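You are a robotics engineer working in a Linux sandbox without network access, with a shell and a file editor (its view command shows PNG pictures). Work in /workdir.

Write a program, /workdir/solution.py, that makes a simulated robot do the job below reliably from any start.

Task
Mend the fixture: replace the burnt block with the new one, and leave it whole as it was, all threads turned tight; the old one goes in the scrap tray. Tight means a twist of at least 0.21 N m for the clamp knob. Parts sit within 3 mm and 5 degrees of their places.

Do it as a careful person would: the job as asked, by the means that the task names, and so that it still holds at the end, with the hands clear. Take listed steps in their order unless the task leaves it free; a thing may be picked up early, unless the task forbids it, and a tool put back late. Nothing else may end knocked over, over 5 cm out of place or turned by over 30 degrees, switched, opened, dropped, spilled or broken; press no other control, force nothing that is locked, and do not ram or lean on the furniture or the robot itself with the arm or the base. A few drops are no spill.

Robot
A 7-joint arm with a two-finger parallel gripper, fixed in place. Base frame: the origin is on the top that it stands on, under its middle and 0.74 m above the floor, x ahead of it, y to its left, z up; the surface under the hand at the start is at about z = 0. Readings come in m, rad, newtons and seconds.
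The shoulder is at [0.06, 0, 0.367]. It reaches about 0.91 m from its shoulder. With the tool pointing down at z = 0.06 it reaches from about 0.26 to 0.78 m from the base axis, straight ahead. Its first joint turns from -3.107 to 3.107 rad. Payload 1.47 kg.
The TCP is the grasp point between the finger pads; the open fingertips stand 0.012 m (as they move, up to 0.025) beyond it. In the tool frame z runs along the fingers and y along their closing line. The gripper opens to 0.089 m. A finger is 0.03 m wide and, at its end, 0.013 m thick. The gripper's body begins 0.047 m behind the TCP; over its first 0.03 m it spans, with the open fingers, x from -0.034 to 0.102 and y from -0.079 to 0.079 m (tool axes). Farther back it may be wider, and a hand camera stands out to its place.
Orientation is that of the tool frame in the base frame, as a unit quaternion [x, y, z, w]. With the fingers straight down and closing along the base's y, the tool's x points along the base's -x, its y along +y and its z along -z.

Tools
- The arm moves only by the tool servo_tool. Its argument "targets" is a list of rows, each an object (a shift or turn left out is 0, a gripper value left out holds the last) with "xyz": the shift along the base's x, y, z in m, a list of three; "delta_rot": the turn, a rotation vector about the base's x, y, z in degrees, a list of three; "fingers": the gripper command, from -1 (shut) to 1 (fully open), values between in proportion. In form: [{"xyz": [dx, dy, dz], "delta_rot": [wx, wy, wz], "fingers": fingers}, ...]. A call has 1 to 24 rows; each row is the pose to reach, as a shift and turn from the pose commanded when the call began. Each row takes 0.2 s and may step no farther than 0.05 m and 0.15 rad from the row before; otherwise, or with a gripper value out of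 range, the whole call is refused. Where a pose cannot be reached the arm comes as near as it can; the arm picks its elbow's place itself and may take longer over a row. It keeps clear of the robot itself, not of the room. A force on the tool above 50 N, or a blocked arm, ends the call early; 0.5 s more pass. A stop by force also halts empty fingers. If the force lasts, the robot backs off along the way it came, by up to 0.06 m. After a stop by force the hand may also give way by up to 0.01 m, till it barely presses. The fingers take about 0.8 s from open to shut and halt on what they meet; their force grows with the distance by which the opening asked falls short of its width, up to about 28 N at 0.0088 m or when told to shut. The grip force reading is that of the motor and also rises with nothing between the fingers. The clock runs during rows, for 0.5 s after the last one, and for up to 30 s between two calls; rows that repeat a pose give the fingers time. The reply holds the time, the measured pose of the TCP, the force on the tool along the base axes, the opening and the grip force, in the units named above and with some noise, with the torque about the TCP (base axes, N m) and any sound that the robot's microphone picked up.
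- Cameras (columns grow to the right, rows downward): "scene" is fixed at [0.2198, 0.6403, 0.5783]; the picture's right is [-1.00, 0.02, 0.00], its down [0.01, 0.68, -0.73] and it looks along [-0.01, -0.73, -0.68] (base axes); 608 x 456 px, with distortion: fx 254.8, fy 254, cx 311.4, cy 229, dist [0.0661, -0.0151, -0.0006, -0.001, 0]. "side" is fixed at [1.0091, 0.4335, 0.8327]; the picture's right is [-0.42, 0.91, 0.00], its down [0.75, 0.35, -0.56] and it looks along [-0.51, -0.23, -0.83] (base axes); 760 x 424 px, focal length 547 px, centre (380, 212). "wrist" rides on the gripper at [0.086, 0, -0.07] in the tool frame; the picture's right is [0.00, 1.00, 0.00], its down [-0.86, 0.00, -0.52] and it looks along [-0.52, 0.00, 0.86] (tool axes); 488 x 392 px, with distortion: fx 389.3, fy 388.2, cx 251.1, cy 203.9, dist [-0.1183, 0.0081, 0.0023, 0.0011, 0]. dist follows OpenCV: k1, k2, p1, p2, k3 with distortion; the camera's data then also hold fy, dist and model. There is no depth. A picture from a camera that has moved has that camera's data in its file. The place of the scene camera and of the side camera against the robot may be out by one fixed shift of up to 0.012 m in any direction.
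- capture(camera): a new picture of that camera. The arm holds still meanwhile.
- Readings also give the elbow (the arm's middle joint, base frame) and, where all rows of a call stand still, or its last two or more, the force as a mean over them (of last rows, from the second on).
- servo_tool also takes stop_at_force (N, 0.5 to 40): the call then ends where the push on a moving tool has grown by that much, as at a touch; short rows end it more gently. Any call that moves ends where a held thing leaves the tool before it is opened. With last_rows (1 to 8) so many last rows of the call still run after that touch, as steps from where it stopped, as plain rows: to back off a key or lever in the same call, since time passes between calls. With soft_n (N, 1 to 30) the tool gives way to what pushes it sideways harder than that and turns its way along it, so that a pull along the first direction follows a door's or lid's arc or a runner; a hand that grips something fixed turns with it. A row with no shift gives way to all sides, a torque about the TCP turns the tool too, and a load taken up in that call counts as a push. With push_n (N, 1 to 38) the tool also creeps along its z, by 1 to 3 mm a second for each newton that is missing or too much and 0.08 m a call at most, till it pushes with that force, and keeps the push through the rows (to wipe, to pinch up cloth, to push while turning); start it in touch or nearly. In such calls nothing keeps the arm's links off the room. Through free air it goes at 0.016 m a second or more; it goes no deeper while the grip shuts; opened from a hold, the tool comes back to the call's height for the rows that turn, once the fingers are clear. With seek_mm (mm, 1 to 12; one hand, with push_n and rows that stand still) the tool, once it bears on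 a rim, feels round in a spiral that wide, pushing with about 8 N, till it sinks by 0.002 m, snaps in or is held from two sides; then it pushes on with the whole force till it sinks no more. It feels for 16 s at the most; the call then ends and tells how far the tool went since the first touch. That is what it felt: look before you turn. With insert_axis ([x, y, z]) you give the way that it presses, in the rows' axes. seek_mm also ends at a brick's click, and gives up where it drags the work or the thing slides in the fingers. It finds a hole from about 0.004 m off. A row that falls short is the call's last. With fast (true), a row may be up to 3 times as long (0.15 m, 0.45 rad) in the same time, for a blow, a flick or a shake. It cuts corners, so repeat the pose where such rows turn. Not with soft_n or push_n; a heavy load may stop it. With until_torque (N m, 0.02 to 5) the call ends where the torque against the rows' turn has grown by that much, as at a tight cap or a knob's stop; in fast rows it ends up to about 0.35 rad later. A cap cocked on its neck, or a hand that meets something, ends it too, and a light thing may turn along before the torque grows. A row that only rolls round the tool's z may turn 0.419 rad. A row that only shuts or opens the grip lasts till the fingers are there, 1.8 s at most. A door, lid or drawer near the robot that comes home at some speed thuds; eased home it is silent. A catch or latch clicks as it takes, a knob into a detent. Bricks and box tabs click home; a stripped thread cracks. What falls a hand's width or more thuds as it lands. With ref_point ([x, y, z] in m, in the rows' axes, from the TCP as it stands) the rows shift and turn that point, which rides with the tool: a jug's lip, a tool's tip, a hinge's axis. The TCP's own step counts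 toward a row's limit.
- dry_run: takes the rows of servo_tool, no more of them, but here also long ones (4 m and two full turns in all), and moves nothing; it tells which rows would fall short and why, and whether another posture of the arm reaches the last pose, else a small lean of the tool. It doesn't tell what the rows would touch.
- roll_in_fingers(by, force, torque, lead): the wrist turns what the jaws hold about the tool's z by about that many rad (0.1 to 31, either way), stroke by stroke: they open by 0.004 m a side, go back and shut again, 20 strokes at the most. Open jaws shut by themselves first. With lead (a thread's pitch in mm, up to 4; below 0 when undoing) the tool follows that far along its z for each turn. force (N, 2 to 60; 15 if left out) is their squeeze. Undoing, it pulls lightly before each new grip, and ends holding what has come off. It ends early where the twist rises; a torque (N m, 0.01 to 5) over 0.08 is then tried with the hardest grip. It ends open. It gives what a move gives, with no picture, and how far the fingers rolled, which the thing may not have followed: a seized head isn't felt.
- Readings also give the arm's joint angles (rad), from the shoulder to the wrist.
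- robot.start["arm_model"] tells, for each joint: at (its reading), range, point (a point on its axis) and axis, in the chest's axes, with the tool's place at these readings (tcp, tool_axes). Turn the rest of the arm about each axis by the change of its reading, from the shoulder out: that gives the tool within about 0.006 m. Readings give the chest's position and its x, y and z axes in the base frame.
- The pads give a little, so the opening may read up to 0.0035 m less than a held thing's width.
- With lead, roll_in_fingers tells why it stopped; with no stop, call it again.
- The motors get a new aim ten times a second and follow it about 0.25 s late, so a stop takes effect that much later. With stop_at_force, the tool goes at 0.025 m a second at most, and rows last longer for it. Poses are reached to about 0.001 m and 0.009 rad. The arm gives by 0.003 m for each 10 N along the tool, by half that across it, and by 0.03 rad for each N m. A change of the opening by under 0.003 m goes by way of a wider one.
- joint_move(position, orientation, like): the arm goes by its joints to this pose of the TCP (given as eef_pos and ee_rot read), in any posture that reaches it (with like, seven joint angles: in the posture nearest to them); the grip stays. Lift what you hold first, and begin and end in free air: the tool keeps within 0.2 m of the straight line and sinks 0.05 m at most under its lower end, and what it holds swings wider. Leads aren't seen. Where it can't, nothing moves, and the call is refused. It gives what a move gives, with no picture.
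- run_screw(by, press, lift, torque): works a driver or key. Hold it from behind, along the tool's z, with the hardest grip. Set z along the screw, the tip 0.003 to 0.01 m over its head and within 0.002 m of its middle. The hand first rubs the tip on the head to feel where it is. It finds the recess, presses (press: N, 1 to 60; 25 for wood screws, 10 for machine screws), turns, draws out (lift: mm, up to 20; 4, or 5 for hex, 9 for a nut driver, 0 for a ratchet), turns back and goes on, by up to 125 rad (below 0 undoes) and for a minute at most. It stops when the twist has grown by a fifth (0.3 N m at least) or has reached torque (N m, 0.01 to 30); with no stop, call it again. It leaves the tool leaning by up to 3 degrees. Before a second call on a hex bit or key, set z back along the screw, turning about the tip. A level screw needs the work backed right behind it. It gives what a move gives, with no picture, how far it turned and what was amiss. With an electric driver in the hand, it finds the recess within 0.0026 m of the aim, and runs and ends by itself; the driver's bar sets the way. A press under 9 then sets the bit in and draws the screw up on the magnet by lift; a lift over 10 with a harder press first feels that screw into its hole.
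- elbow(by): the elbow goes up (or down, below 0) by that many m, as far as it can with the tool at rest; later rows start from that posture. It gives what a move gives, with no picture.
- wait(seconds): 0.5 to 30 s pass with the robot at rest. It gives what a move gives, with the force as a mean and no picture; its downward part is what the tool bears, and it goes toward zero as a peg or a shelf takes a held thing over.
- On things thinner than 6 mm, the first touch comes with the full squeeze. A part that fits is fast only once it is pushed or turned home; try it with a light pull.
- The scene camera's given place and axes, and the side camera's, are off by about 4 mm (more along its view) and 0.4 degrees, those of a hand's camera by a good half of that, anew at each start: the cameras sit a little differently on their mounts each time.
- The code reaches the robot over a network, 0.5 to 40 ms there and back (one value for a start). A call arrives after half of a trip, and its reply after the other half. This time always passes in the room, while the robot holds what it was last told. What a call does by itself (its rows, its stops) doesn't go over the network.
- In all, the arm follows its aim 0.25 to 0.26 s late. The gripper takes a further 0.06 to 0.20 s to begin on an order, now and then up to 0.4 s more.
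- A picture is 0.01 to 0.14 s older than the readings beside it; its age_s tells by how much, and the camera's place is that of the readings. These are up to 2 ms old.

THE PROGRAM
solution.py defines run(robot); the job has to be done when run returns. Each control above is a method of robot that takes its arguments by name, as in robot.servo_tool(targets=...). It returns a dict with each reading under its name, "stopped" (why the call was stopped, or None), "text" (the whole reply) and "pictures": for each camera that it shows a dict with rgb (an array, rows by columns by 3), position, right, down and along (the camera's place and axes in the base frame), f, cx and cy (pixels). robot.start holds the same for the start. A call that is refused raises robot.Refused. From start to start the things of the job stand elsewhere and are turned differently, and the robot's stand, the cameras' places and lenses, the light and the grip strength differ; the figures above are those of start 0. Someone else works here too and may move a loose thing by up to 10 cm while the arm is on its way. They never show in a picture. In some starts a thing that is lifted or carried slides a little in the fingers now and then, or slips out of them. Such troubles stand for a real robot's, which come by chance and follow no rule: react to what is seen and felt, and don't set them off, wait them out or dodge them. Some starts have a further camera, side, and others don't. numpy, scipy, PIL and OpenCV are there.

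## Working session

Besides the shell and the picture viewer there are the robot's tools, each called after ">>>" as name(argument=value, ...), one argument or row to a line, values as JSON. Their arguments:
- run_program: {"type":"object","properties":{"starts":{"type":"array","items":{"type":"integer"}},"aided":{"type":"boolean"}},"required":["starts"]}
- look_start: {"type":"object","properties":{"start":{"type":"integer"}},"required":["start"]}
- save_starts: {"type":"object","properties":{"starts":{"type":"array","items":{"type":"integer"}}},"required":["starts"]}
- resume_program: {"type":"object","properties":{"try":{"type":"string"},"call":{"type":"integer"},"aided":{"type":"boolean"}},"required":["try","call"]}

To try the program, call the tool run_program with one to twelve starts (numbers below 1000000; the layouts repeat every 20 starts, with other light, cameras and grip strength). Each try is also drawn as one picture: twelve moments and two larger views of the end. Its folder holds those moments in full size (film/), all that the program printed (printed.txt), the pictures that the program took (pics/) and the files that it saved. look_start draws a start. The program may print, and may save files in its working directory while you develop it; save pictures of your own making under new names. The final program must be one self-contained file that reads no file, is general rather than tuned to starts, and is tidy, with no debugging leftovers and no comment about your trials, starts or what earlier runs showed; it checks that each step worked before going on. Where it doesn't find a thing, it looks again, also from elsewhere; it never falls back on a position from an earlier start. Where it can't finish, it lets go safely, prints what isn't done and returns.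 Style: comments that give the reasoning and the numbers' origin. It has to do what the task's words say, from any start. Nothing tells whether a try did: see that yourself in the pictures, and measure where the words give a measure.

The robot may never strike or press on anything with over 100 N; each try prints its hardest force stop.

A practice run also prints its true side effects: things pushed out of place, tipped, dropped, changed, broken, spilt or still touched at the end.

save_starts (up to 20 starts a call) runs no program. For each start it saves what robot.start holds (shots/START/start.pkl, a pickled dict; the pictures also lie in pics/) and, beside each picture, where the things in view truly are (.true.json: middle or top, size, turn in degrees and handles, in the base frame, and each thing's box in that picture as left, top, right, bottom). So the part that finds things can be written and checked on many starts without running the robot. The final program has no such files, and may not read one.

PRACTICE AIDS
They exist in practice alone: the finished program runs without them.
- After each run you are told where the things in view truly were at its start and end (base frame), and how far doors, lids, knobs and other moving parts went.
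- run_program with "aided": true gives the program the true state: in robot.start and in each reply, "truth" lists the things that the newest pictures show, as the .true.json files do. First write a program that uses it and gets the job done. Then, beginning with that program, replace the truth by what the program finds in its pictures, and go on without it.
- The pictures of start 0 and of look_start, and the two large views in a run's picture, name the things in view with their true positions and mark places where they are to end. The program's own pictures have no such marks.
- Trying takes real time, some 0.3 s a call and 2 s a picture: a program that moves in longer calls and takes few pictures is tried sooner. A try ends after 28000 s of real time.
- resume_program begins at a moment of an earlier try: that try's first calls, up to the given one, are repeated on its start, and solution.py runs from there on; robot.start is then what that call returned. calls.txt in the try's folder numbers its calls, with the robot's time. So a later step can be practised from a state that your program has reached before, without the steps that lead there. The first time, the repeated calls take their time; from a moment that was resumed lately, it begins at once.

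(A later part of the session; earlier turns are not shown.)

```bash
cd /workdir/dev; ls -la; wc -l *.py; cat mk.sh; cat tail.py
```

```text
total 272
drwxr-xr-x 2 agent agent  4096 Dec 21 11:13 .
drwxr-xr-x 8 agent agent  4096 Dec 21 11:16 ..
-rw-r--r-- 1 agent agent   902 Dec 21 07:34 arm.py
-rw-r--r-- 1 agent agent  2337 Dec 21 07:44 col.py
-rw-r--r-- 1 agent agent  2195 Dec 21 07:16 core0.py
-rw-r--r-- 1 agent agent   345 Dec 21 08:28 ed.py
-rw-r--r-- 1 agent agent  1619 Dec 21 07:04 exlib.py
-rw-r--r-- 1 agent agent  3439 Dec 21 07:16 geo.py
-rw-r--r-- 1 agent agent   866 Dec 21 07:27 leaf.py
-rw-r--r-- 1 agent agent   303 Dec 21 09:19 mk.sh
-rw-r--r-- 1 agent agent   607 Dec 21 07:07 mont.py
-rw-r--r-- 1 agent agent 31784 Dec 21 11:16 p1_vision.py
-rw-r--r-- 1 agent agent 26561 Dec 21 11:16 p2_robot.py
-rw-r--r-- 1 agent agent 21205 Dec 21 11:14 p3_job.py
-rw-r--r-- 1 agent agent   101 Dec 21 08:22 pp.sh
-rw-r--r-- 1 agent agent 79550 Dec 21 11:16 prog.py
-rw-r--r-- 1 agent agent   677 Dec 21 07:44 st.py
-rw-r--r-- 1 agent agent   917 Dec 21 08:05 t1.py
-rw-r--r-- 1 agent agent  1524 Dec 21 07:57 t2.py
-rw-r--r-- 1 agent agent   977 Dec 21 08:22 t3.py
-rw-r--r-- 1 agent agent   723 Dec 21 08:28 t4.py
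-rw-r--r-- 1 agent agent  1092 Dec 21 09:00 t5.py
-rw-r--r-- 1 agent agent   559 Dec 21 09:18 t6.py
-rw-r--r-- 1 agent agent   134 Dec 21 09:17 t7.py
-rw-r--r-- 1 agent agent   950 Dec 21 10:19 t8.py
-rw-r--r-- 1 agent agent  1142 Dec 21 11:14 t9.py
-rw-r--r-- 1 agent agent  6328 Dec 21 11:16 tail.py
-rw-r--r-- 1 agent agent  3013 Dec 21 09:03 tl.py
-rw-r--r-- 1 agent agent  1042 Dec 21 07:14 v.py
-rw-r--r-- 1 agent agent   287 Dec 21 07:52 vm.py
    15 arm.py
    37 col.py
    40 core0.py
     5 ed.py
    32 exlib.py
    44 geo.py
    13 leaf.py
    10 mont.py
   652 p1_vision.py
   535 p2_robot.py
   431 p3_job.py
  1618 prog.py
    13 st.py
    15 t1.py
    22 t2.py
    15 t3.py
     9 t4.py
    19 t5.py
    12 t6.py
     4 t7.py
    20 t8.py
    18 t9.py
    87 tail.py
    45 tl.py
    18 v.py
     7 vm.py
  3736 total
cd /workdir/dev
cat p1_vision.py p2_robot.py p3_job.py > prog.py
if [ "$1" = final ]; then cp prog.py ../solution.py; else cat prog.py tail.py | sed "s/^_INJECT = 0.0/_INJECT = ${1:-0.0}/" > ../solution.py; fi
python3 -c "import ast;ast.parse(open('/workdir/solution.py').read())"; wc -l ../solution.py


# ---- development logging
import time as _time
_ROBOT = {}
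import builtins as _b, sys as _sys
_LOG = open('log.txt', 'w')
def print(*a, **k):
    _b.print(*a, file=_LOG, flush=True)
    if _sys._getframe(1).f_lineno < _TAIL and not str(a[0]).startswith('done') and 'slipped' not in str(a[0]): _b.print(f"#{_ROBOT.get('n')}", *a)
_TAIL = _sys._getframe().f_lineno
def _fmt(T): return 'None' if T is None else f'{np.round(T[:3,3]*1000,1).tolist()} yaw {heading(T)/DEG:.1f} tilt {tilt(T)/DEG:.1f}'
_NAMES = {'knob': 'clamp knob', 'guide plate': 'guide plate', 'burnt block': 'burnt block', 'new block': 'block', 'sound block': 'block', 'scrap tray': 'scrap tray', 'leaflet': 'fixture leaflet'}
def _err(thing, T):
    c = apply(T, thing.shape.middle)
    L = [t for t in _ROBOT.get('truth', []) if t['name'] == _NAMES[thing.name]]
    if not L: return ''
    t = min(L, key=lambda t: norm(np.array(t['centre']) - c))
    return f" ERR {np.round((c-t['centre'])*1000,1).tolist()} dyaw {wrapped(heading(T)-t['yaw']*DEG,np.pi)/DEG:.1f} truetilt {t['tilt']}"
def _wrap(cls, name, after=None, before=None):
    f = getattr(cls, name)
    def g(self, *a, **k):
        if before: before(self, *a, **k)
        r = f(self, *a, **k)
        if after: after(self, r, *a, **k)
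        return r
    setattr(cls, name, g)
def _picture(self, camera):
    r = self.robot.capture(camera=camera); _ROBOT['n'] = _ROBOT.get('n', 0) + 1
    _ROBOT['truth'] = r.get('truth', []); return r['pictures'][camera]
Arm.picture = _picture
def _do(self, r, control, **k):
    _ROBOT['n'] = _ROBOT.get('n', 0) + 1; p = self.reply
    t = k.get('targets', [])
    if r or control != 'servo_tool' or 'push_n' in k or 'reach' in p['text'] or 'sound' in p['text'] or 'hear' in p['text'] or (len(t) == 1 and 'fingers' in t[0]):
        extra = ' | '.join(l for l in p['text'].split('\n') if not l.startswith(('eef', 'ee_rot', 'joint', 'elbow', 'chest', 'clock', 'stops so')))
        if control != 'wait': print(f"   #{_ROBOT['n']} t={p['clock']} {control}", {a: b for a, b in k.items() if a != 'targets'}, p['eef_pos'], f'j7 {self.twist:.2f}', extra[:330])
_wrap(Arm, 'do', _do)
_wrap(Arm, 'raise_elbow', before=lambda s: print(f"   #{_ROBOT['n']} at", s.reply['eef_pos'], s.reply['joint angles'], 'lack', round(elbow_above(wrist_centre(s.tool))[2] - s.reply['elbow'][2], 3)))
_wrap(Arm, 'settle', lambda s, r, goal, about=(0,0,0), **k: print(f"   #{_ROBOT['n']} settled", np.round((apply(s.tool,about)-apply(goal,about))*1000,1), np.round(turn_between(goal,s.tool)/DEG,1)))
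_wrap(Bench, 'recognise', lambda s, r, thing, *a: print(f" #{_ROBOT['n']} recognise{len(a[0])} {thing.name} {r[0]:.2f} {_fmt(r[1])}{_err(thing, r[1])}"))
_wrap(Bench, 'survey', lambda s, r: print(' survey: frame', _fmt(s.frame), _err(s.plate, s.plate.pose), 'corr', np.round(s.arm.correction[:3,3]*1000,1), np.round(turn_between(np.eye(4), s.arm.correction)/DEG,2), '\n  leaflet', _fmt(s.leaflet.pose), '\n  tray', _fmt(s.tray.pose), '\n  new', _fmt(s.new.pose), 'pocket', s.pocket))
_wrap(Hands, 'measure_grip', lambda s, r, v: print(f" #{_ROBOT['n']} grip {s.held.name} {r} {np.round(s.arm.grip[:3,3]*1000,1)} pitch {np.arctan2(s.arm.grip[0,2],-s.arm.grip[2,2])/DEG:.1f}{_err(s.held, s.arm.tool @ s.arm.grip)}"))
_wrap(Hands, 'close_on', before=lambda s, thing, tool, width: print(f" #{_ROBOT['n']} close_on {thing.name} {_fmt(thing.pose)}{_err(thing, thing.pose)} lean {np.round(lean_and_twist(tool)[0]/DEG)} twist {lean_and_twist(tool)[1]:.2f} w {width:.3f}"))
_wrap(Bench, 'lose', before=lambda s: _b.print(f"#{_ROBOT['n']} {'inj' if _ROBOT.get('inj') == _ROBOT['n'] else 'LOST'} {s.held.name} z {(s.arm.tool @ s.arm.grip)[2, 3]:.3f}"))
_wrap(Hands, 'let_go', before=lambda s: print(f" #{_ROBOT['n']} let_go {s.held.name} {_fmt(s.arm.tool @ s.arm.grip)}"))
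_likeness = likeness
def likeness(shape, views, T):
    r = _likeness(shape, views, T)
    if _ROBOT.get('k', 0) != _ROBOT['n']:
        _ROBOT['k'] = _ROBOT['n']; print(f"      like {r:.2f} edges {agreement(shape, views, T):.2f} colour {min(colour_share(shape, v, T) for v in views):.2f}")
    return r
_INJECT = 0.0
_follow = Arm.follow
def _drop(self, path, **options):
    job = _ROBOT['job']; rng = _ROBOT['rng']
    long = len(path) > 3 and job.held and (not options or options.get('stop_at_force') == 15)
    key = long and (job.held.name, job.burnt.pose is not None and norm(job.burnt.pose[:2, 3] - job.frame[:2, 3]) < .1)
    if long and key not in _ROBOT.setdefault('keys', set()) and rng.random() < _INJECT * (0.3 if options else 2):
        _ROBOT['keys'].add(key)
        _ROBOT['drops'] = _ROBOT.get('drops', 0) + 1
        k = int(rng.integers(len(path) // 2, len(path)) if options else rng.integers(1, min(len(path), 7))); leg = (path + [path[-1]] * 3)[:k + 3]
        start = self.before = self.tool; f = float(min(2 * (self.opening + 0.012) / FULL_OPENING - 1, 1))
        rows = [dict({'xyz': (T[:3, 3] - start[:3, 3]).tolist(), 'delta_rot': (turn_between(start, T) / DEG).tolist()}, **({'fingers': f} if j >= k else {})) for j, T in enumerate(leg)]
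        self.do('servo_tool', targets=rows[:24]); self.follow([raised(self.tool, 0.02)]); self.before = start; self.set_opening(0)
        _ROBOT['inj'] = _ROBOT['n']
        return 'the held thing left the tool'
    return _follow(self, path, **options)
Arm.follow = _drop
def _init(self, r, robot):
    _ROBOT['job'] = self; _ROBOT['rng'] = np.random.default_rng(int(robot.start['pictures']['wrist']['rgb'].sum()))
_wrap(Bench, '__init__', _init)
_run = run
def run(robot):
    t = _time.process_time()
    try: _run(robot)
    finally: _b.print('cpu', round(_time.process_time() - t), 'calls', _ROBOT.get('n'))
_RESUME = None
if _RESUME:
    def _survey(self):
        r = _RESUME; self.frame = level(*r['frame']); self.arm.correction = pose(np.array(r['corr'][:3]) * MM, np.array(r['corr'][3:]) * DEG); self.pocket = r['pocket']
        self.overviews += [View(self.arm.picture(n)) for n in ('scene', 'side')]; self.outline = bench_outline(self.overviews)
        self.free |= bench_map(self.overviews, 'mat', 0, MAP_CELL)
        for n, p in r['things'].items(): getattr(self, n).pose = level(*p)
    Bench.survey = _survey
    _steps = Job.steps
    Job.steps = lambda self: [s for k, s in enumerate(_steps(self)) if k == 0 or k >= _RESUME['step']]
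```

```bash
cd /workdir/dev; cat p2_robot.py
```

```text
# ---------------------------------------------------------------- the arm's build

class Trouble(Exception):
    """A step went wrong in a way that a new look and a new try may mend."""


class Stuck(Exception):
    """The job can't go on."""


# From the robot's data sheet and arm model.
SHOULDER = np.array([0.06, 0.0, 0.367])
UPPER_ARM, FOREARM = 0.2977, 0.3512
WRIST_BACK, WRIST_ASIDE = 0.247, 0.076      # the wrist's centre, from the TCP
REACH = 0.635           # shoulder to wrist; the stretched arm has 0.649
NEAREST = 0.21          # the TCP from the shoulder's axis
TWIST = 2.65            # the last joint ends at 3.05 rad
FULL_OPENING = 0.089
HIGH = 0.37             # TCP height at which the fingertips are 8 cm over the leaflet, the tallest thing
# The robot's own column and the overhanging plate of its stand, the latter as the side camera shows it.
STAND = [box(320, 355, 0, 100, y=42), box(150, 150, 0, 450, x=60)]
# A mast stands on that plate's rear left corner. The arm's middle needs this much room from the mast's:
# 25 mm for the mast, 60 mm for a link, and 40 mm that the controller keeps between them.
MAST, MAST_ROOM = np.array([-0.112, 0.17]), 0.125
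# The hand as balls (x, y, z, radius; mm, tool frame): body, camera, side box, wrist.
HAND = np.array([(0, 0, -85, 46), (0, 48, -72, 32), (0, -48, -72, 32), (45, 0, -80, 36), (78, 0, -85, 34),
                 (92, 0, -58, 16), (-35, 0, -95, 35), (0, 0, -140, 52), (0, 0, -195, 55), (0, 0, -247, 60)]) * MM
# The forearm as balls (from the wrist toward the elbow, to the arm's right, radius; mm): it is cranked.
FOREARM_BALLS = np.array([(0, -10, 62), (0, 60, 67), (45, 55, 62), (90, 45, 60), (160, 20, 65)]) * MM


def bearing(point):
    return np.arctan2(point[1], point[0] - SHOULDER[0])


def radius(point):
    return norm(point[:2] - SHOULDER[:2])


def outward(point):
    return unit((point - SHOULDER) * (1, 1, 0))


def wrist_centre(T):
    along, out = T[:3, 2], outward(T[:3, 3])
    return T[:3, 3] - WRIST_BACK * along - WRIST_ASIDE * unit(out - along * (out @ along))


def elbow_above(wrist):
    """Where the elbow is when it is as high as it can be."""
    span = min(norm(wrist - SHOULDER), UPPER_ARM + FOREARM)
    way = unit(wrist - SHOULDER)
    ahead = (UPPER_ARM ** 2 - FOREARM ** 2 + span ** 2) / (2 * span)
    return SHOULDER + ahead * way + np.sqrt(max(UPPER_ARM ** 2 - ahead ** 2, 0)) * unit(UP - way * way[2])


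def forearm_centres(T):
    wrist = wrist_centre(T)
    back = unit(elbow_above(wrist) - wrist)
    return wrist + FOREARM_BALLS[:, :2] @ (back, unit(np.cross(back, T[:3, 2])))


def wrist_bend(T):
    """The tool's angle to the forearm's axis, in the arm's plane and across it.
    That axis dips 12.75 degrees more than the line from the elbow."""
    wrist = wrist_centre(T)
    out = outward(wrist)
    tool, forearm = (np.arctan2(-way[2], way @ out) for way in (T[:3, 2], wrist - elbow_above(wrist)))
    return tool - forearm - 12.75 * DEG, abs(np.arcsin(T[:3, 2] @ np.cross(UP, out)))


def mast_gap(T):
    return norm(np.linspace(elbow_above(wrist_centre(T)), T[:3, 3], 15)[:, :2] - MAST, axis=1).min() - MAST_ROOM


def stretch(T):
    return norm(wrist_centre(T) - SHOULDER)


def pulled_in(T):
    """T, moved toward the shoulder's axis as far as the arm needs to reach it."""
    while stretch(T) > REACH and radius(T[:3, 3]) > 2 * NEAREST:
        T = pose(-2 * MM * outward(T[:3, 3])) @ T
    return T


def lean_and_twist(T):
    """The tool's lean (a rotation vector, in axes that turn with the arm) and the last joint's angle."""
    local = (pose(turn=(0, 0, -bearing(T[:3, 3]))) @ T)[:3, :3]
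    lean = unit(np.cross(-UP, local[:, 2])) * np.arccos(np.clip(-local[2, 2], -1, 1))
    return lean, wrapped(-heading(pose(turn=-lean)[:3, :3] @ local))


def tool_pose(point, twist, lean=(0, 0, 0)):
    """The inverse of lean_and_twist."""
    return level(*point[:2], bearing(point), point[2]) @ pose(turn=lean) @ pointing_down((0, 0, 0), np.pi - twist)


def backed_off(T, by):
    return T @ pose((0, 0, -by))


def straight(A, B, stride=0.03):
    """Poses from A to B (without A), close enough together to be rows of one move."""
    turn = turn_between(A, B)
    count = int(max(norm(B[:3, 3] - A[:3, 3]) / stride, norm(turn) / 0.12)) + 1
    return [nudged(A, np.r_[B[:3, 3] - A[:3, 3], turn] * (k + 1) / count) for k in range(count)]


def arc(A, B, twist, height, bulge):
    """Poses from A to B: up to the height, round the shoulder's axis, and down.
    The twist runs on from the last joint's reading, so that it never meets its end."""
    def polar(T):
        return np.r_[bearing(T[:3, 3]), radius(T[:3, 3]), np.r_[lean_and_twist(T)]]

    start, end = polar(A), polar(B)
    start[-1] = twist + wrapped(start[-1] - twist)
    count = int(max(norm(B[:2, 3] - A[:2, 3]) / 0.02, abs(end[-1] - start[-1]) / 0.2, 2))
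    corners = [A]
    for share in np.linspace(0, 1, count + 1):
        angle, far, *lean, twist = start + share * (end - start)
        far = max(far + bulge * np.sin(np.pi * share), NEAREST)
        point = np.array([SHOULDER[0] + far * np.cos(angle), far * np.sin(angle), height])
        corners.append(pulled_in(tool_pose(point, twist, lean)))
    corners.append(B)
    return [T for a, b in zip(corners, corners[1:]) for T in straight(a, b)]


def finger_points(opening):
    tip, half = fingertip(opening), opening / 2
    pad = grid((-15 * MM, 0, 15 * MM), (half, half + 13 * MM), (tip, tip - 14 * MM))
    links = grid((-16 * MM, 16 * MM), (half + 30 * MM,), (tip - 30 * MM, tip - 50 * MM))
    return np.vstack([pad, links, pad * (1, -1, 1), links * (1, -1, 1)])


class Arm:
    """The robot's controls, in terms of tool poses."""

    def __init__(self, robot):
        self.robot = robot
        self.note(robot.start)
        self.mount = inv(self.tool) @ camera_pose(robot.start['pictures']['wrist'])
        self.correction = np.eye(4)         # the true hand camera, in the frame of the stated one
        self.before = self.tool             # where the last move began
        self.grip = None                    # the held thing's pose in the tool frame

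    def note(self, reply):
        self.reply = reply
        self.tool = pose(reply['eef_pos'], Rotation.from_quat(reply['ee_rot']).as_rotvec())
        self.opening = reply['width']
        self.twist = reply['joint angles'][-1]
        return reply['stopped']

    def do(self, control, **arguments):
        """Call a control; returns why it stopped, or None."""
        try:
            return self.note(getattr(self.robot, control)(**arguments))
        except self.robot.Refused as refusal:
            raise Trouble(f'{control} was refused: {refusal}')

    def view(self, picture):
        return View(picture, self.mount, self.correction, self.opening)

    def picture(self, camera):
        return self.robot.capture(camera=camera)['pictures'][camera]

    def follow(self, path, **options):
        """Run the poses as rows. They count from the measured pose, which makes up for any sag."""
        start = self.before = self.tool
        for first in range(0, len(path), 24):
            leg = path[first:first + 24]
            rows = [{'xyz': (T[:3, 3] - start[:3, 3]).tolist(), 'delta_rot': (turn_between(start, T) / DEG).tolist()}
                    for T in leg]
            stopped = self.do('servo_tool', targets=rows, **options)
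            if stopped:
                return stopped
            start = leg[-1]
        return None

    def feel_to(self, goal, force):
        """A slow straight move that ends at a touch; says whether it did."""
        return bool(self.follow(straight(self.tool, goal, 5 * MM), stop_at_force=force))

    def settle(self, goal, about=(0, 0, 0), force=6):
        """Bring a point of the tool frame to within 0.45 mm: a single move misses by up to 1 mm."""
        for _ in range(7):
            miss = apply(goal, about) - apply(self.tool, about)
            if norm(miss[:2]) < 0.45 * MM and abs(miss[2]) < 0.8 * MM and norm(turn_between(self.tool, goal)) < 0.6 * DEG:
                break
            if self.feel_to(goal, force):
                break

    def set_opening(self, opening):
        self.do('servo_tool', targets=[{'fingers': float(np.clip(2 * opening / FULL_OPENING - 1, -1, 1))}])

    def raise_elbow(self):
        """Clearances are reckoned with the elbow up; swung aside, it could meet the leaflet or a wall."""
        for allowed in (3 * MM, 15 * MM, 15 * MM):
            lack = elbow_above(wrist_centre(self.tool))[2] - self.reply['elbow'][2]
            if lack > allowed:
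                self.do('elbow', by=float(lack + 3 * MM))

    def unwind(self):
        """With the upper arm plumb, joints 1 and 3 can be wound against each other till joint 1 has
        no travel left. Unwinding them there moves nothing else."""
        joints = self.reply['joint angles']
        like = [bearing(self.tool[:3, 3]), 0, 0, *joints[3:]]
        self.do('joint_move', position=self.reply['eef_pos'], orientation=self.reply['ee_rot'], like=like)


# ---------------------------------------------------------------- the bench

class Thing:
    def __init__(self, name, shape, T=None):
        self.name, self.shape, self.pose = name, shape, T


PLAY = 10 * MM          # between each open finger and the thing
MAP_CELL = 5 * MM


class Bench:
    """What stands where, and how the hand gets about among it."""

    def __init__(self, robot):
        self.arm = Arm(robot)
        self.cameras = [name for name in robot.start['pictures'] if name != 'wrist']
        self.overviews = [View(robot.start['pictures'][name]) for name in self.cameras]
        self.overviews.append(self.arm.view(robot.start['pictures']['wrist']))
        self.outline = bench_outline(self.overviews)
        self.frame = None                   # the pose of the fixture's base
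        self.leaflet = Thing('leaflet', LEAFLET)
        self.tray = Thing('scrap tray', TRAY)
        self.knob = Thing('knob', KNOB)
        self.plate = Thing('guide plate', PLATE)
        self.burnt = Thing('burnt block', BURNT)
        self.sound = Thing('sound block', BLOCK)
        self.new = Thing('new block', BLOCK)
        self.parts = [self.knob, self.plate, self.burnt, self.sound, self.new]
        self.things = self.parts + [self.tray, self.leaflet]
        self.held = None
        self.free = np.zeros(bench_cells(MAP_CELL).shape[:2], bool)     # where bare mat was seen
        self.failed = []                    # tool poses that led to trouble

    # -- room

    def solids(self, things):
        """(solid, pose) of the fixture's base and of those things that lie at a known place."""
        placed = [(solid, thing.pose) for thing in things if thing.pose is not None and thing is not self.held
                  for solid in thing.shape.walls]
        return placed + [(solid, self.frame) for solid in FRAME if self.frame is not None]

    def clearance(self, poses, opening=None):
        """Over these tool poses: the least gap at the fingers and the load, and that at the hand and forearm."""
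        fine = finger_points(self.arm.opening if opening is None else opening)
        if self.held:
            fine = np.vstack([fine, apply(self.arm.grip, self.held.shape.points)])
        centres = np.array([np.vstack([apply(T, fine), apply(T, HAND[:, :3]), forearm_centres(T)]) for T in poses])
        distance = centres[..., 2].copy()
        for solid, T in self.solids(self.things):
            distance = np.minimum(distance, solid.distance(apply(inv(T), centres)))
        hand = np.s_[:, :-len(FOREARM_BALLS)]       # the arm itself keeps its links off its stand
        for solid in STAND:
            distance[hand] = np.minimum(distance[hand], solid.distance(centres[hand]))
        room = distance[:, len(fine):] - np.r_[HAND[:, 3], FOREARM_BALLS[:, 2]]
        return distance[:, :len(fine)].min(), min(room.min(), *map(mast_gap, poses))

    def effort(self, T, opening=None, gap=0.8 * MM):
        """What speaks against a tool pose; infinite where it can't be taken."""
        lean, twist = lean_and_twist(T)
        if stretch(T) > REACH or radius(T[:3, 3]) < NEAREST or abs(twist) > TWIST:
            return np.inf
        fine, room = self.clearance([T], opening)
        if fine < gap or room < 0:
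            return np.inf
        tried = sum(norm(T[:3, 3] - F[:3, 3]) < 15 * MM and norm(turn_between(T, F)) < 12 * DEG for F in self.failed)
        overhang = (self.outline.distance(apply(T, HAND[:, :3])) + HAND[:, 3]).max()
        # A sideways lean uses up travel of the last joint; with the wrist nearly straight, it may flip it over.
        bend, sideways = wrist_bend(T)
        flips = sideways > max(8 * DEG, 3 * bend)
        return (0.1 * abs(twist - self.arm.twist) + max(abs(twist) + 1.2 * sideways - 2, 0) + norm(lean) + 3 * flips
                + max(1 - room / (30 * MM), 0) + max(overhang / 0.1, 0) + tried)

    def travel(self, goal):
        """Go there by the lowest clear way: what slips from low down stays upright and near."""
        arm = self.arm
        ends = min(*self.clearance([arm.tool, goal]), 15 * MM) - 1.5 * MM
        lowest = max(arm.tool[2, 3], goal[2, 3])
        heights = [lowest + by for by in (0, 0.02, 0.04, 0.07, 0.12, 0.2) if lowest + by < HIGH] + [max(HIGH, lowest)]
        bulges = {bulge: abs(bulge) / 2 for bulge in (0, -0.03, -0.06, 0.06, -0.14, 0.14)}
        if self.held:                   # keep it 10 cm in from the bench's edge
            for bulge in bulges:
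                way = np.array(arc(arm.tool, goal, arm.twist, lowest, bulge))[:, :3, 3]
                bulges[bulge] += max(self.outline.distance(way).max() + 0.1, 0)
        ways = sorted(itertools.product(heights, bulges), key=lambda way: way[0] + bulges[way[1]])
        paths = (arc(arm.tool, goal, arm.twist, *way) for way in ways)
        if norm(goal[:3, 3] - arm.tool[:3, 3]) < 0.12 and norm(turn_between(arm.tool, goal)) < 15 * DEG:
            paths = itertools.chain([straight(arm.tool, goal)], paths)
        path = next((path for path in paths if min(self.clearance(path)) >= ends), None)
        stopped = arm.follow(path + [goal]) if path else 'no way there is clear'    # the last row lets it come to rest
        self.check_load()
        if stopped or norm(arm.tool[:3, 3] - goal[:3, 3]) > 6 * MM or norm(turn_between(arm.tool, goal)) > 3 * DEG:
            self.failed.append(goal)
            raise Trouble(f'the hand did not get to {goal[:3, 3].round(3)}: {stopped or "it fell short"}')
        arm.raise_elbow()

    def rise(self):
        """Up to where nothing is in the way. Close to the mast the arm can't rise far, so there it
        also goes ahead, once the fingers are higher than the leaflet."""
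        arm = self.arm
        lack = max(HIGH - arm.tool[2, 3], 0)
        goals = [pulled_in(pose((ahead, 0, lack)) @ arm.tool) for ahead in np.arange(0, 0.3, 0.02)]
        goal = next((T for T in goals if mast_gap(T) > 0), goals[0])
        if goal is not goals[0]:
            arm.follow(straight(arm.tool, raised(arm.tool, max(lack - 0.07, 0))))
        arm.follow(straight(arm.tool, goal))
        self.check_load()

    def check_load(self):
        """Notice an empty hand, and note that the thing is to be sought below it."""
        if self.held and self.arm.opening < 8 * MM or self.held and self.arm.reply['grasp_force'] < 2:
            self.lose()

    def lose(self):
        thing, self.held = self.held, None
        T = self.arm.tool @ self.arm.grip
        back = (self.arm.before - self.arm.tool)[:2, 3]         # the arm runs on some 6 cm before it stops
        thing.pose = thing.shape.resting(level(0, 0, heading(T)), T[:2, 3] + unit(back) * min(norm(back), 0.06))
        raise Trouble(f'the {thing.name} has slipped out of the fingers')

    # -- looking

    def look(self, at=None):
        """A picture of the hand camera; whatever else is known to be there may hide edges of the thing looked at."""
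        view = self.arm.view(self.arm.picture('wrist'))
        if self.held and self.held is not at:
            view.cover(self.held.shape.solids, view.tool @ self.arm.grip)
        if not self.held:
            self.free |= bench_map([view], 'mat', 0, MAP_CELL)
            self.free &= ~bench_map([view], 'orange', 0.01, MAP_CELL) & ~bench_map([view], 'red', 0.01, MAP_CELL)
        if at and at is not self.held:
            view.screens += self.solids([thing for thing in self.parts + [self.tray] if thing is not at])
        return view

    def viewpoint(self, point, distance, unlike=()):
        """Go where the point shows just above the fingers (24 degrees off the tool's axis, from the camera),
        that far beyond the TCP; and from another side than in the given views."""
        camera = self.arm.mount[:3, 3]

        def aimed(twist, lean, far):
            beside = camera[0] - (far - camera[2]) * np.tan(24 * DEG)
            return tool_pose(point, twist, (0, -lean * DEG, 0)) @ pose((-beside, 0, -far))

        def effort(T):
            alike = sum(norm(turn_between(view.tool, T)) < 70 * DEG for view in unlike)
            return self.effort(T, gap=15 * MM) + 5 * norm(T[:3, 3] - point) + alike

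        best = min((aimed(twist, lean, distance + farther) for lean in (0, 12, 25, 40) for farther in (0, 0.05, 0.15)
                    for twist in [self.arm.twist, *np.arange(-150, 151, 30) * DEG]), key=effort)
        if effort(best) == np.inf:
            raise Trouble(f'there is no room to look at {point.round(3)}')
        self.travel(best)

    def lookalikes(self, thing, view):
        """The pixels of other things that have this one's colour."""
        others = {'orange': [self.burnt, self.sound, self.new], 'black': [self.burnt], 'white': [self.leaflet]}
        mask = np.zeros_like(view.open)
        for other in others.get(thing.shape.colours[0][0], []):
            if other is not thing and other is not self.held and other.pose is not None:
                mask |= view.silhouette(other.shape.solids, other.pose, grow=2)
        return mask

    def recognise(self, thing, views, guess):
        """The likeness and pose of the best match in the pictures, starting from the guess."""
        shape = thing.shape

        def fitted(T):
            T = fit_at_rest(shape, views, T)
            taken = any(other.pose is not None and norm(other.pose[:3, 3] - T[:3, 3]) < 8 * MM
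                        for other in self.parts if other is not thing and other.shape.solids is shape.solids)
            score = 0 if taken or shape.lowest(T) < -6 * MM else likeness(shape, views, T)
            score *= 0.6 if wrong_face(shape, views, T) else 1
            return score, T

        def plausible(match):
            """An underside has few edges and fits easily; things mostly stand upright, and on something."""
            score, T = match
            return score * (1 + 0.2 * (tilt(T) < 30 * DEG) + 0.1 * (abs(shape.off_floor(T)) < MM))

        matches = [fitted(guess)]
        if matches[0][0] < SURE:
            for blob, point in blobs(views[-1], shape, self.lookalikes(thing, views[-1])):
                covers = [fit_blob(shape, views[-1], blob, point, rest, any_height=True) for rest in shape.rests]
                matches += [fitted(T) for overlap, T in covers if overlap > 0.5]
        score, T = max(matches, key=plausible)
        if 0.2 < score < SURE:          # it may lean on something
            matches += [fitted(nudged(T, np.r_[0, 0, 0, sign * 17 * DEG * T[:3, axis]], shape.middle))
                        for axis in range(3) if abs(T[2, axis]) < 0.8 for sign in (1, -1)]
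        score, T = max(matches, key=plausible)
        if shape.marks.size and (tilt(T) > 45 * DEG or 0.2 < score < SURE):
            matches.append(fitted(T @ shape.upended))
        return max(matches, key=plausible)

    def over_bench(self, far):
        """The point high over the bench, that far from the shoulder's axis, that is farthest from its edges."""
        points = [apply(level(SHOULDER[0], 0, angle), (far, 0, HIGH)) for angle in np.arange(-110, 111, 5) * DEG]
        return min(points, key=self.outline.distance)

    def sweep(self):
        """Look over the whole bench from high up; yields the new views from each place."""
        self.rise()
        for far in (0.45, 0.32, 0.62):
            yield self.ring_of_views(self.over_bench(far), HIGH) + [View(self.arm.picture(name)) for name in self.cameras]

    def guesses(self, thing):
        """Where to seek a thing: where it was, then round there from higher up, then everywhere."""
        def seen_in(views):
            return sightings(thing.shape, views, lambda view: self.lookalikes(thing, view))[:3]

        if thing.pose is not None:
            yield thing.pose
            self.viewpoint(thing.pose[:3, 3], 0.3)
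            yield from seen_in([self.look()])
        for views in self.sweep():
            yield from seen_in(views)

    def locate(self, thing):
        """Find the thing and measure it from close by; returns the views that show it.
        One view tells its height poorly, so unless it plainly lies flat on a floor, two are taken."""
        shape = thing.shape
        distance = 0.17 if thing is self.tray else 0.13 if thing is self.plate else 0.10
        if self.arm.opening < 0.05:         # shut fingers would hide it
            self.arm.set_opening(0.06)
        for T in self.guesses(thing):
            views = []
            for _ in range(3):
                aim = apply(T, shape.middle)
                try:
                    self.viewpoint(aim, distance, unlike=views[-1:])
                except Trouble:
                    break
                views = views[-1:] + [self.look(thing)]
                score, T = self.recognise(thing, views[-1:], T)
                if score < FAINT:
                    break
                centred = norm(apply(T, shape.middle) - aim) < 30 * MM
                flat = tilt(T) < 1 * DEG and (shape.is_round or abs(shape.off_floor(T)) < 0.5 * MM)
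                if score >= SURE and centred and flat:
                    thing.pose = T
                    return views[-1:]
                if len(views) == 2:
                    score, both = self.recognise(thing, views, T)
                    if score >= LIKELY:
                        thing.pose = both
                        return views
        raise Stuck(f'the {thing.name} is nowhere to be seen')

    def survey(self):
        """Find everything before anything is taken apart."""
        self.arm.set_opening(FULL_OPENING)
        self.rise()
        self.arm.raise_elbow()
        if abs(self.arm.robot.start['joint angles'][2]) > 0.7:
            self.travel(tool_pose(self.over_bench(0.41), np.clip(self.arm.twist, -2, 2)))    # the upper arm is plumb there
            self.arm.unwind()
        for views in itertools.chain([self.overviews], self.sweep()):
            score, T = max((find_fixture(view) for view in views), key=lambda match: match[0])
            if score > 0.6 and self.survey_from(T):
                break
        else:
            raise Stuck('the fixture is nowhere to be seen')
        self.calibrate()
        for thing in (self.tray, self.new):
            found = sightings(thing.shape, self.overviews, lambda view: view.silhouette(FIXTURE.solids, self.frame, 6))
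            thing.pose = found[0] if found else None
            if thing.pose is None:
                self.locate(thing)

    def ring_of_views(self, centre, height, aside=0.0):
        """Four views, a quarter turn apart. aside (m) shifts them toward the camera's side, and to the
        left and right in turn: without that, a roll of the camera would pass for a turn of the thing."""
        views = []
        for k, twist in enumerate(np.array([-135, -45, 45, 135]) * DEG * (1 if self.arm.twist < 0 else -1)):
            T = pulled_in(tool_pose(np.r_[centre[:2], height], twist) @ pose((aside, aside * (-1) ** k, 0)))
            while min(self.clearance([T])) < 15 * MM and T[2, 3] < HIGH:
                T = pulled_in(raised(T, 0.02))
            self.travel(T)
            views.append(self.look())
        return views

    def survey_from(self, guess):
        """Look all round from above the supposed fixture; says whether it is the fixture."""
        views = self.ring_of_views(guess[:3, 3], HIGH)
        score, T = max((find_fixture(view) for view in views[:2]), key=lambda match: match[0])
        T = fit_pose(FIXTURE, views, T, LYING_FLAT)
        self.overviews = self.overviews + views
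        self.outline = bench_outline(self.overviews)
        if score < 0.6:
            return False
        self.frame = T
        self.plate.pose, self.knob.pose = self.seat(PLATE_SEAT), self.seat(KNOB_SEAT)
        self.leaflet.pose = fit_pose(LEAFLET, views, find_leaflet(self.overviews, T)[1], LYING_FLAT)
        return True

    def seat(self, height, x=0):
        return self.frame @ pose((x * MM, 0, height * MM))

    def calibrate(self):
        """Fit the fixture and the camera's true mount together: the mount's error turns with the hand."""
        views = self.ring_of_views(self.frame[:3, 3], 0.17, 0.035)
        for view in views:
            view.screens += [(solid, self.knob.pose) for solid in KNOB.solids]

        def model(x):
            self.arm.correction = pose(x[6:9], x[9:])
            for view in views:
                view.pose = view.given @ self.arm.correction
            return nudged(self.frame, x)

        self.frame = fit_edges(FIXTURE, views, model, LYING_FLAT + (3 * MM,) * 3 + (0.5 * DEG,) * 3, (12, 9, 6, 4, 3, 2, 2))
        if agreement(FIXTURE, views, self.frame) < 0.5:
            raise Trouble('the fixture could not be measured')
        self.plate.pose, self.knob.pose = self.seat(PLATE_SEAT), self.seat(KNOB_SEAT)
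        orange = {x: self.orange_in_window(views, x) for x in (-POCKET_X, POCKET_X)}
        self.pocket = min(orange, key=orange.get)
        if orange[self.pocket] > 0.3 or orange[-self.pocket] < 0.5:
            raise Trouble('it is not plain which block is burnt')
        self.burnt.pose, self.sound.pose = self.seat(POCKET_FLOOR, self.pocket), self.seat(POCKET_FLOOR, -self.pocket)

    def orange_in_window(self, views, x):
        points = apply(self.seat(POCKET_FLOOR + 20, x), grid(np.linspace(-9, 9, 5), (-3, 0, 3), (0,)) * MM)
        seen, orange = np.hstack([np.array(view.sample('orange', points)) & view.shows(points) for view in views])
        return orange.sum() / max(seen.sum(), 1)
```

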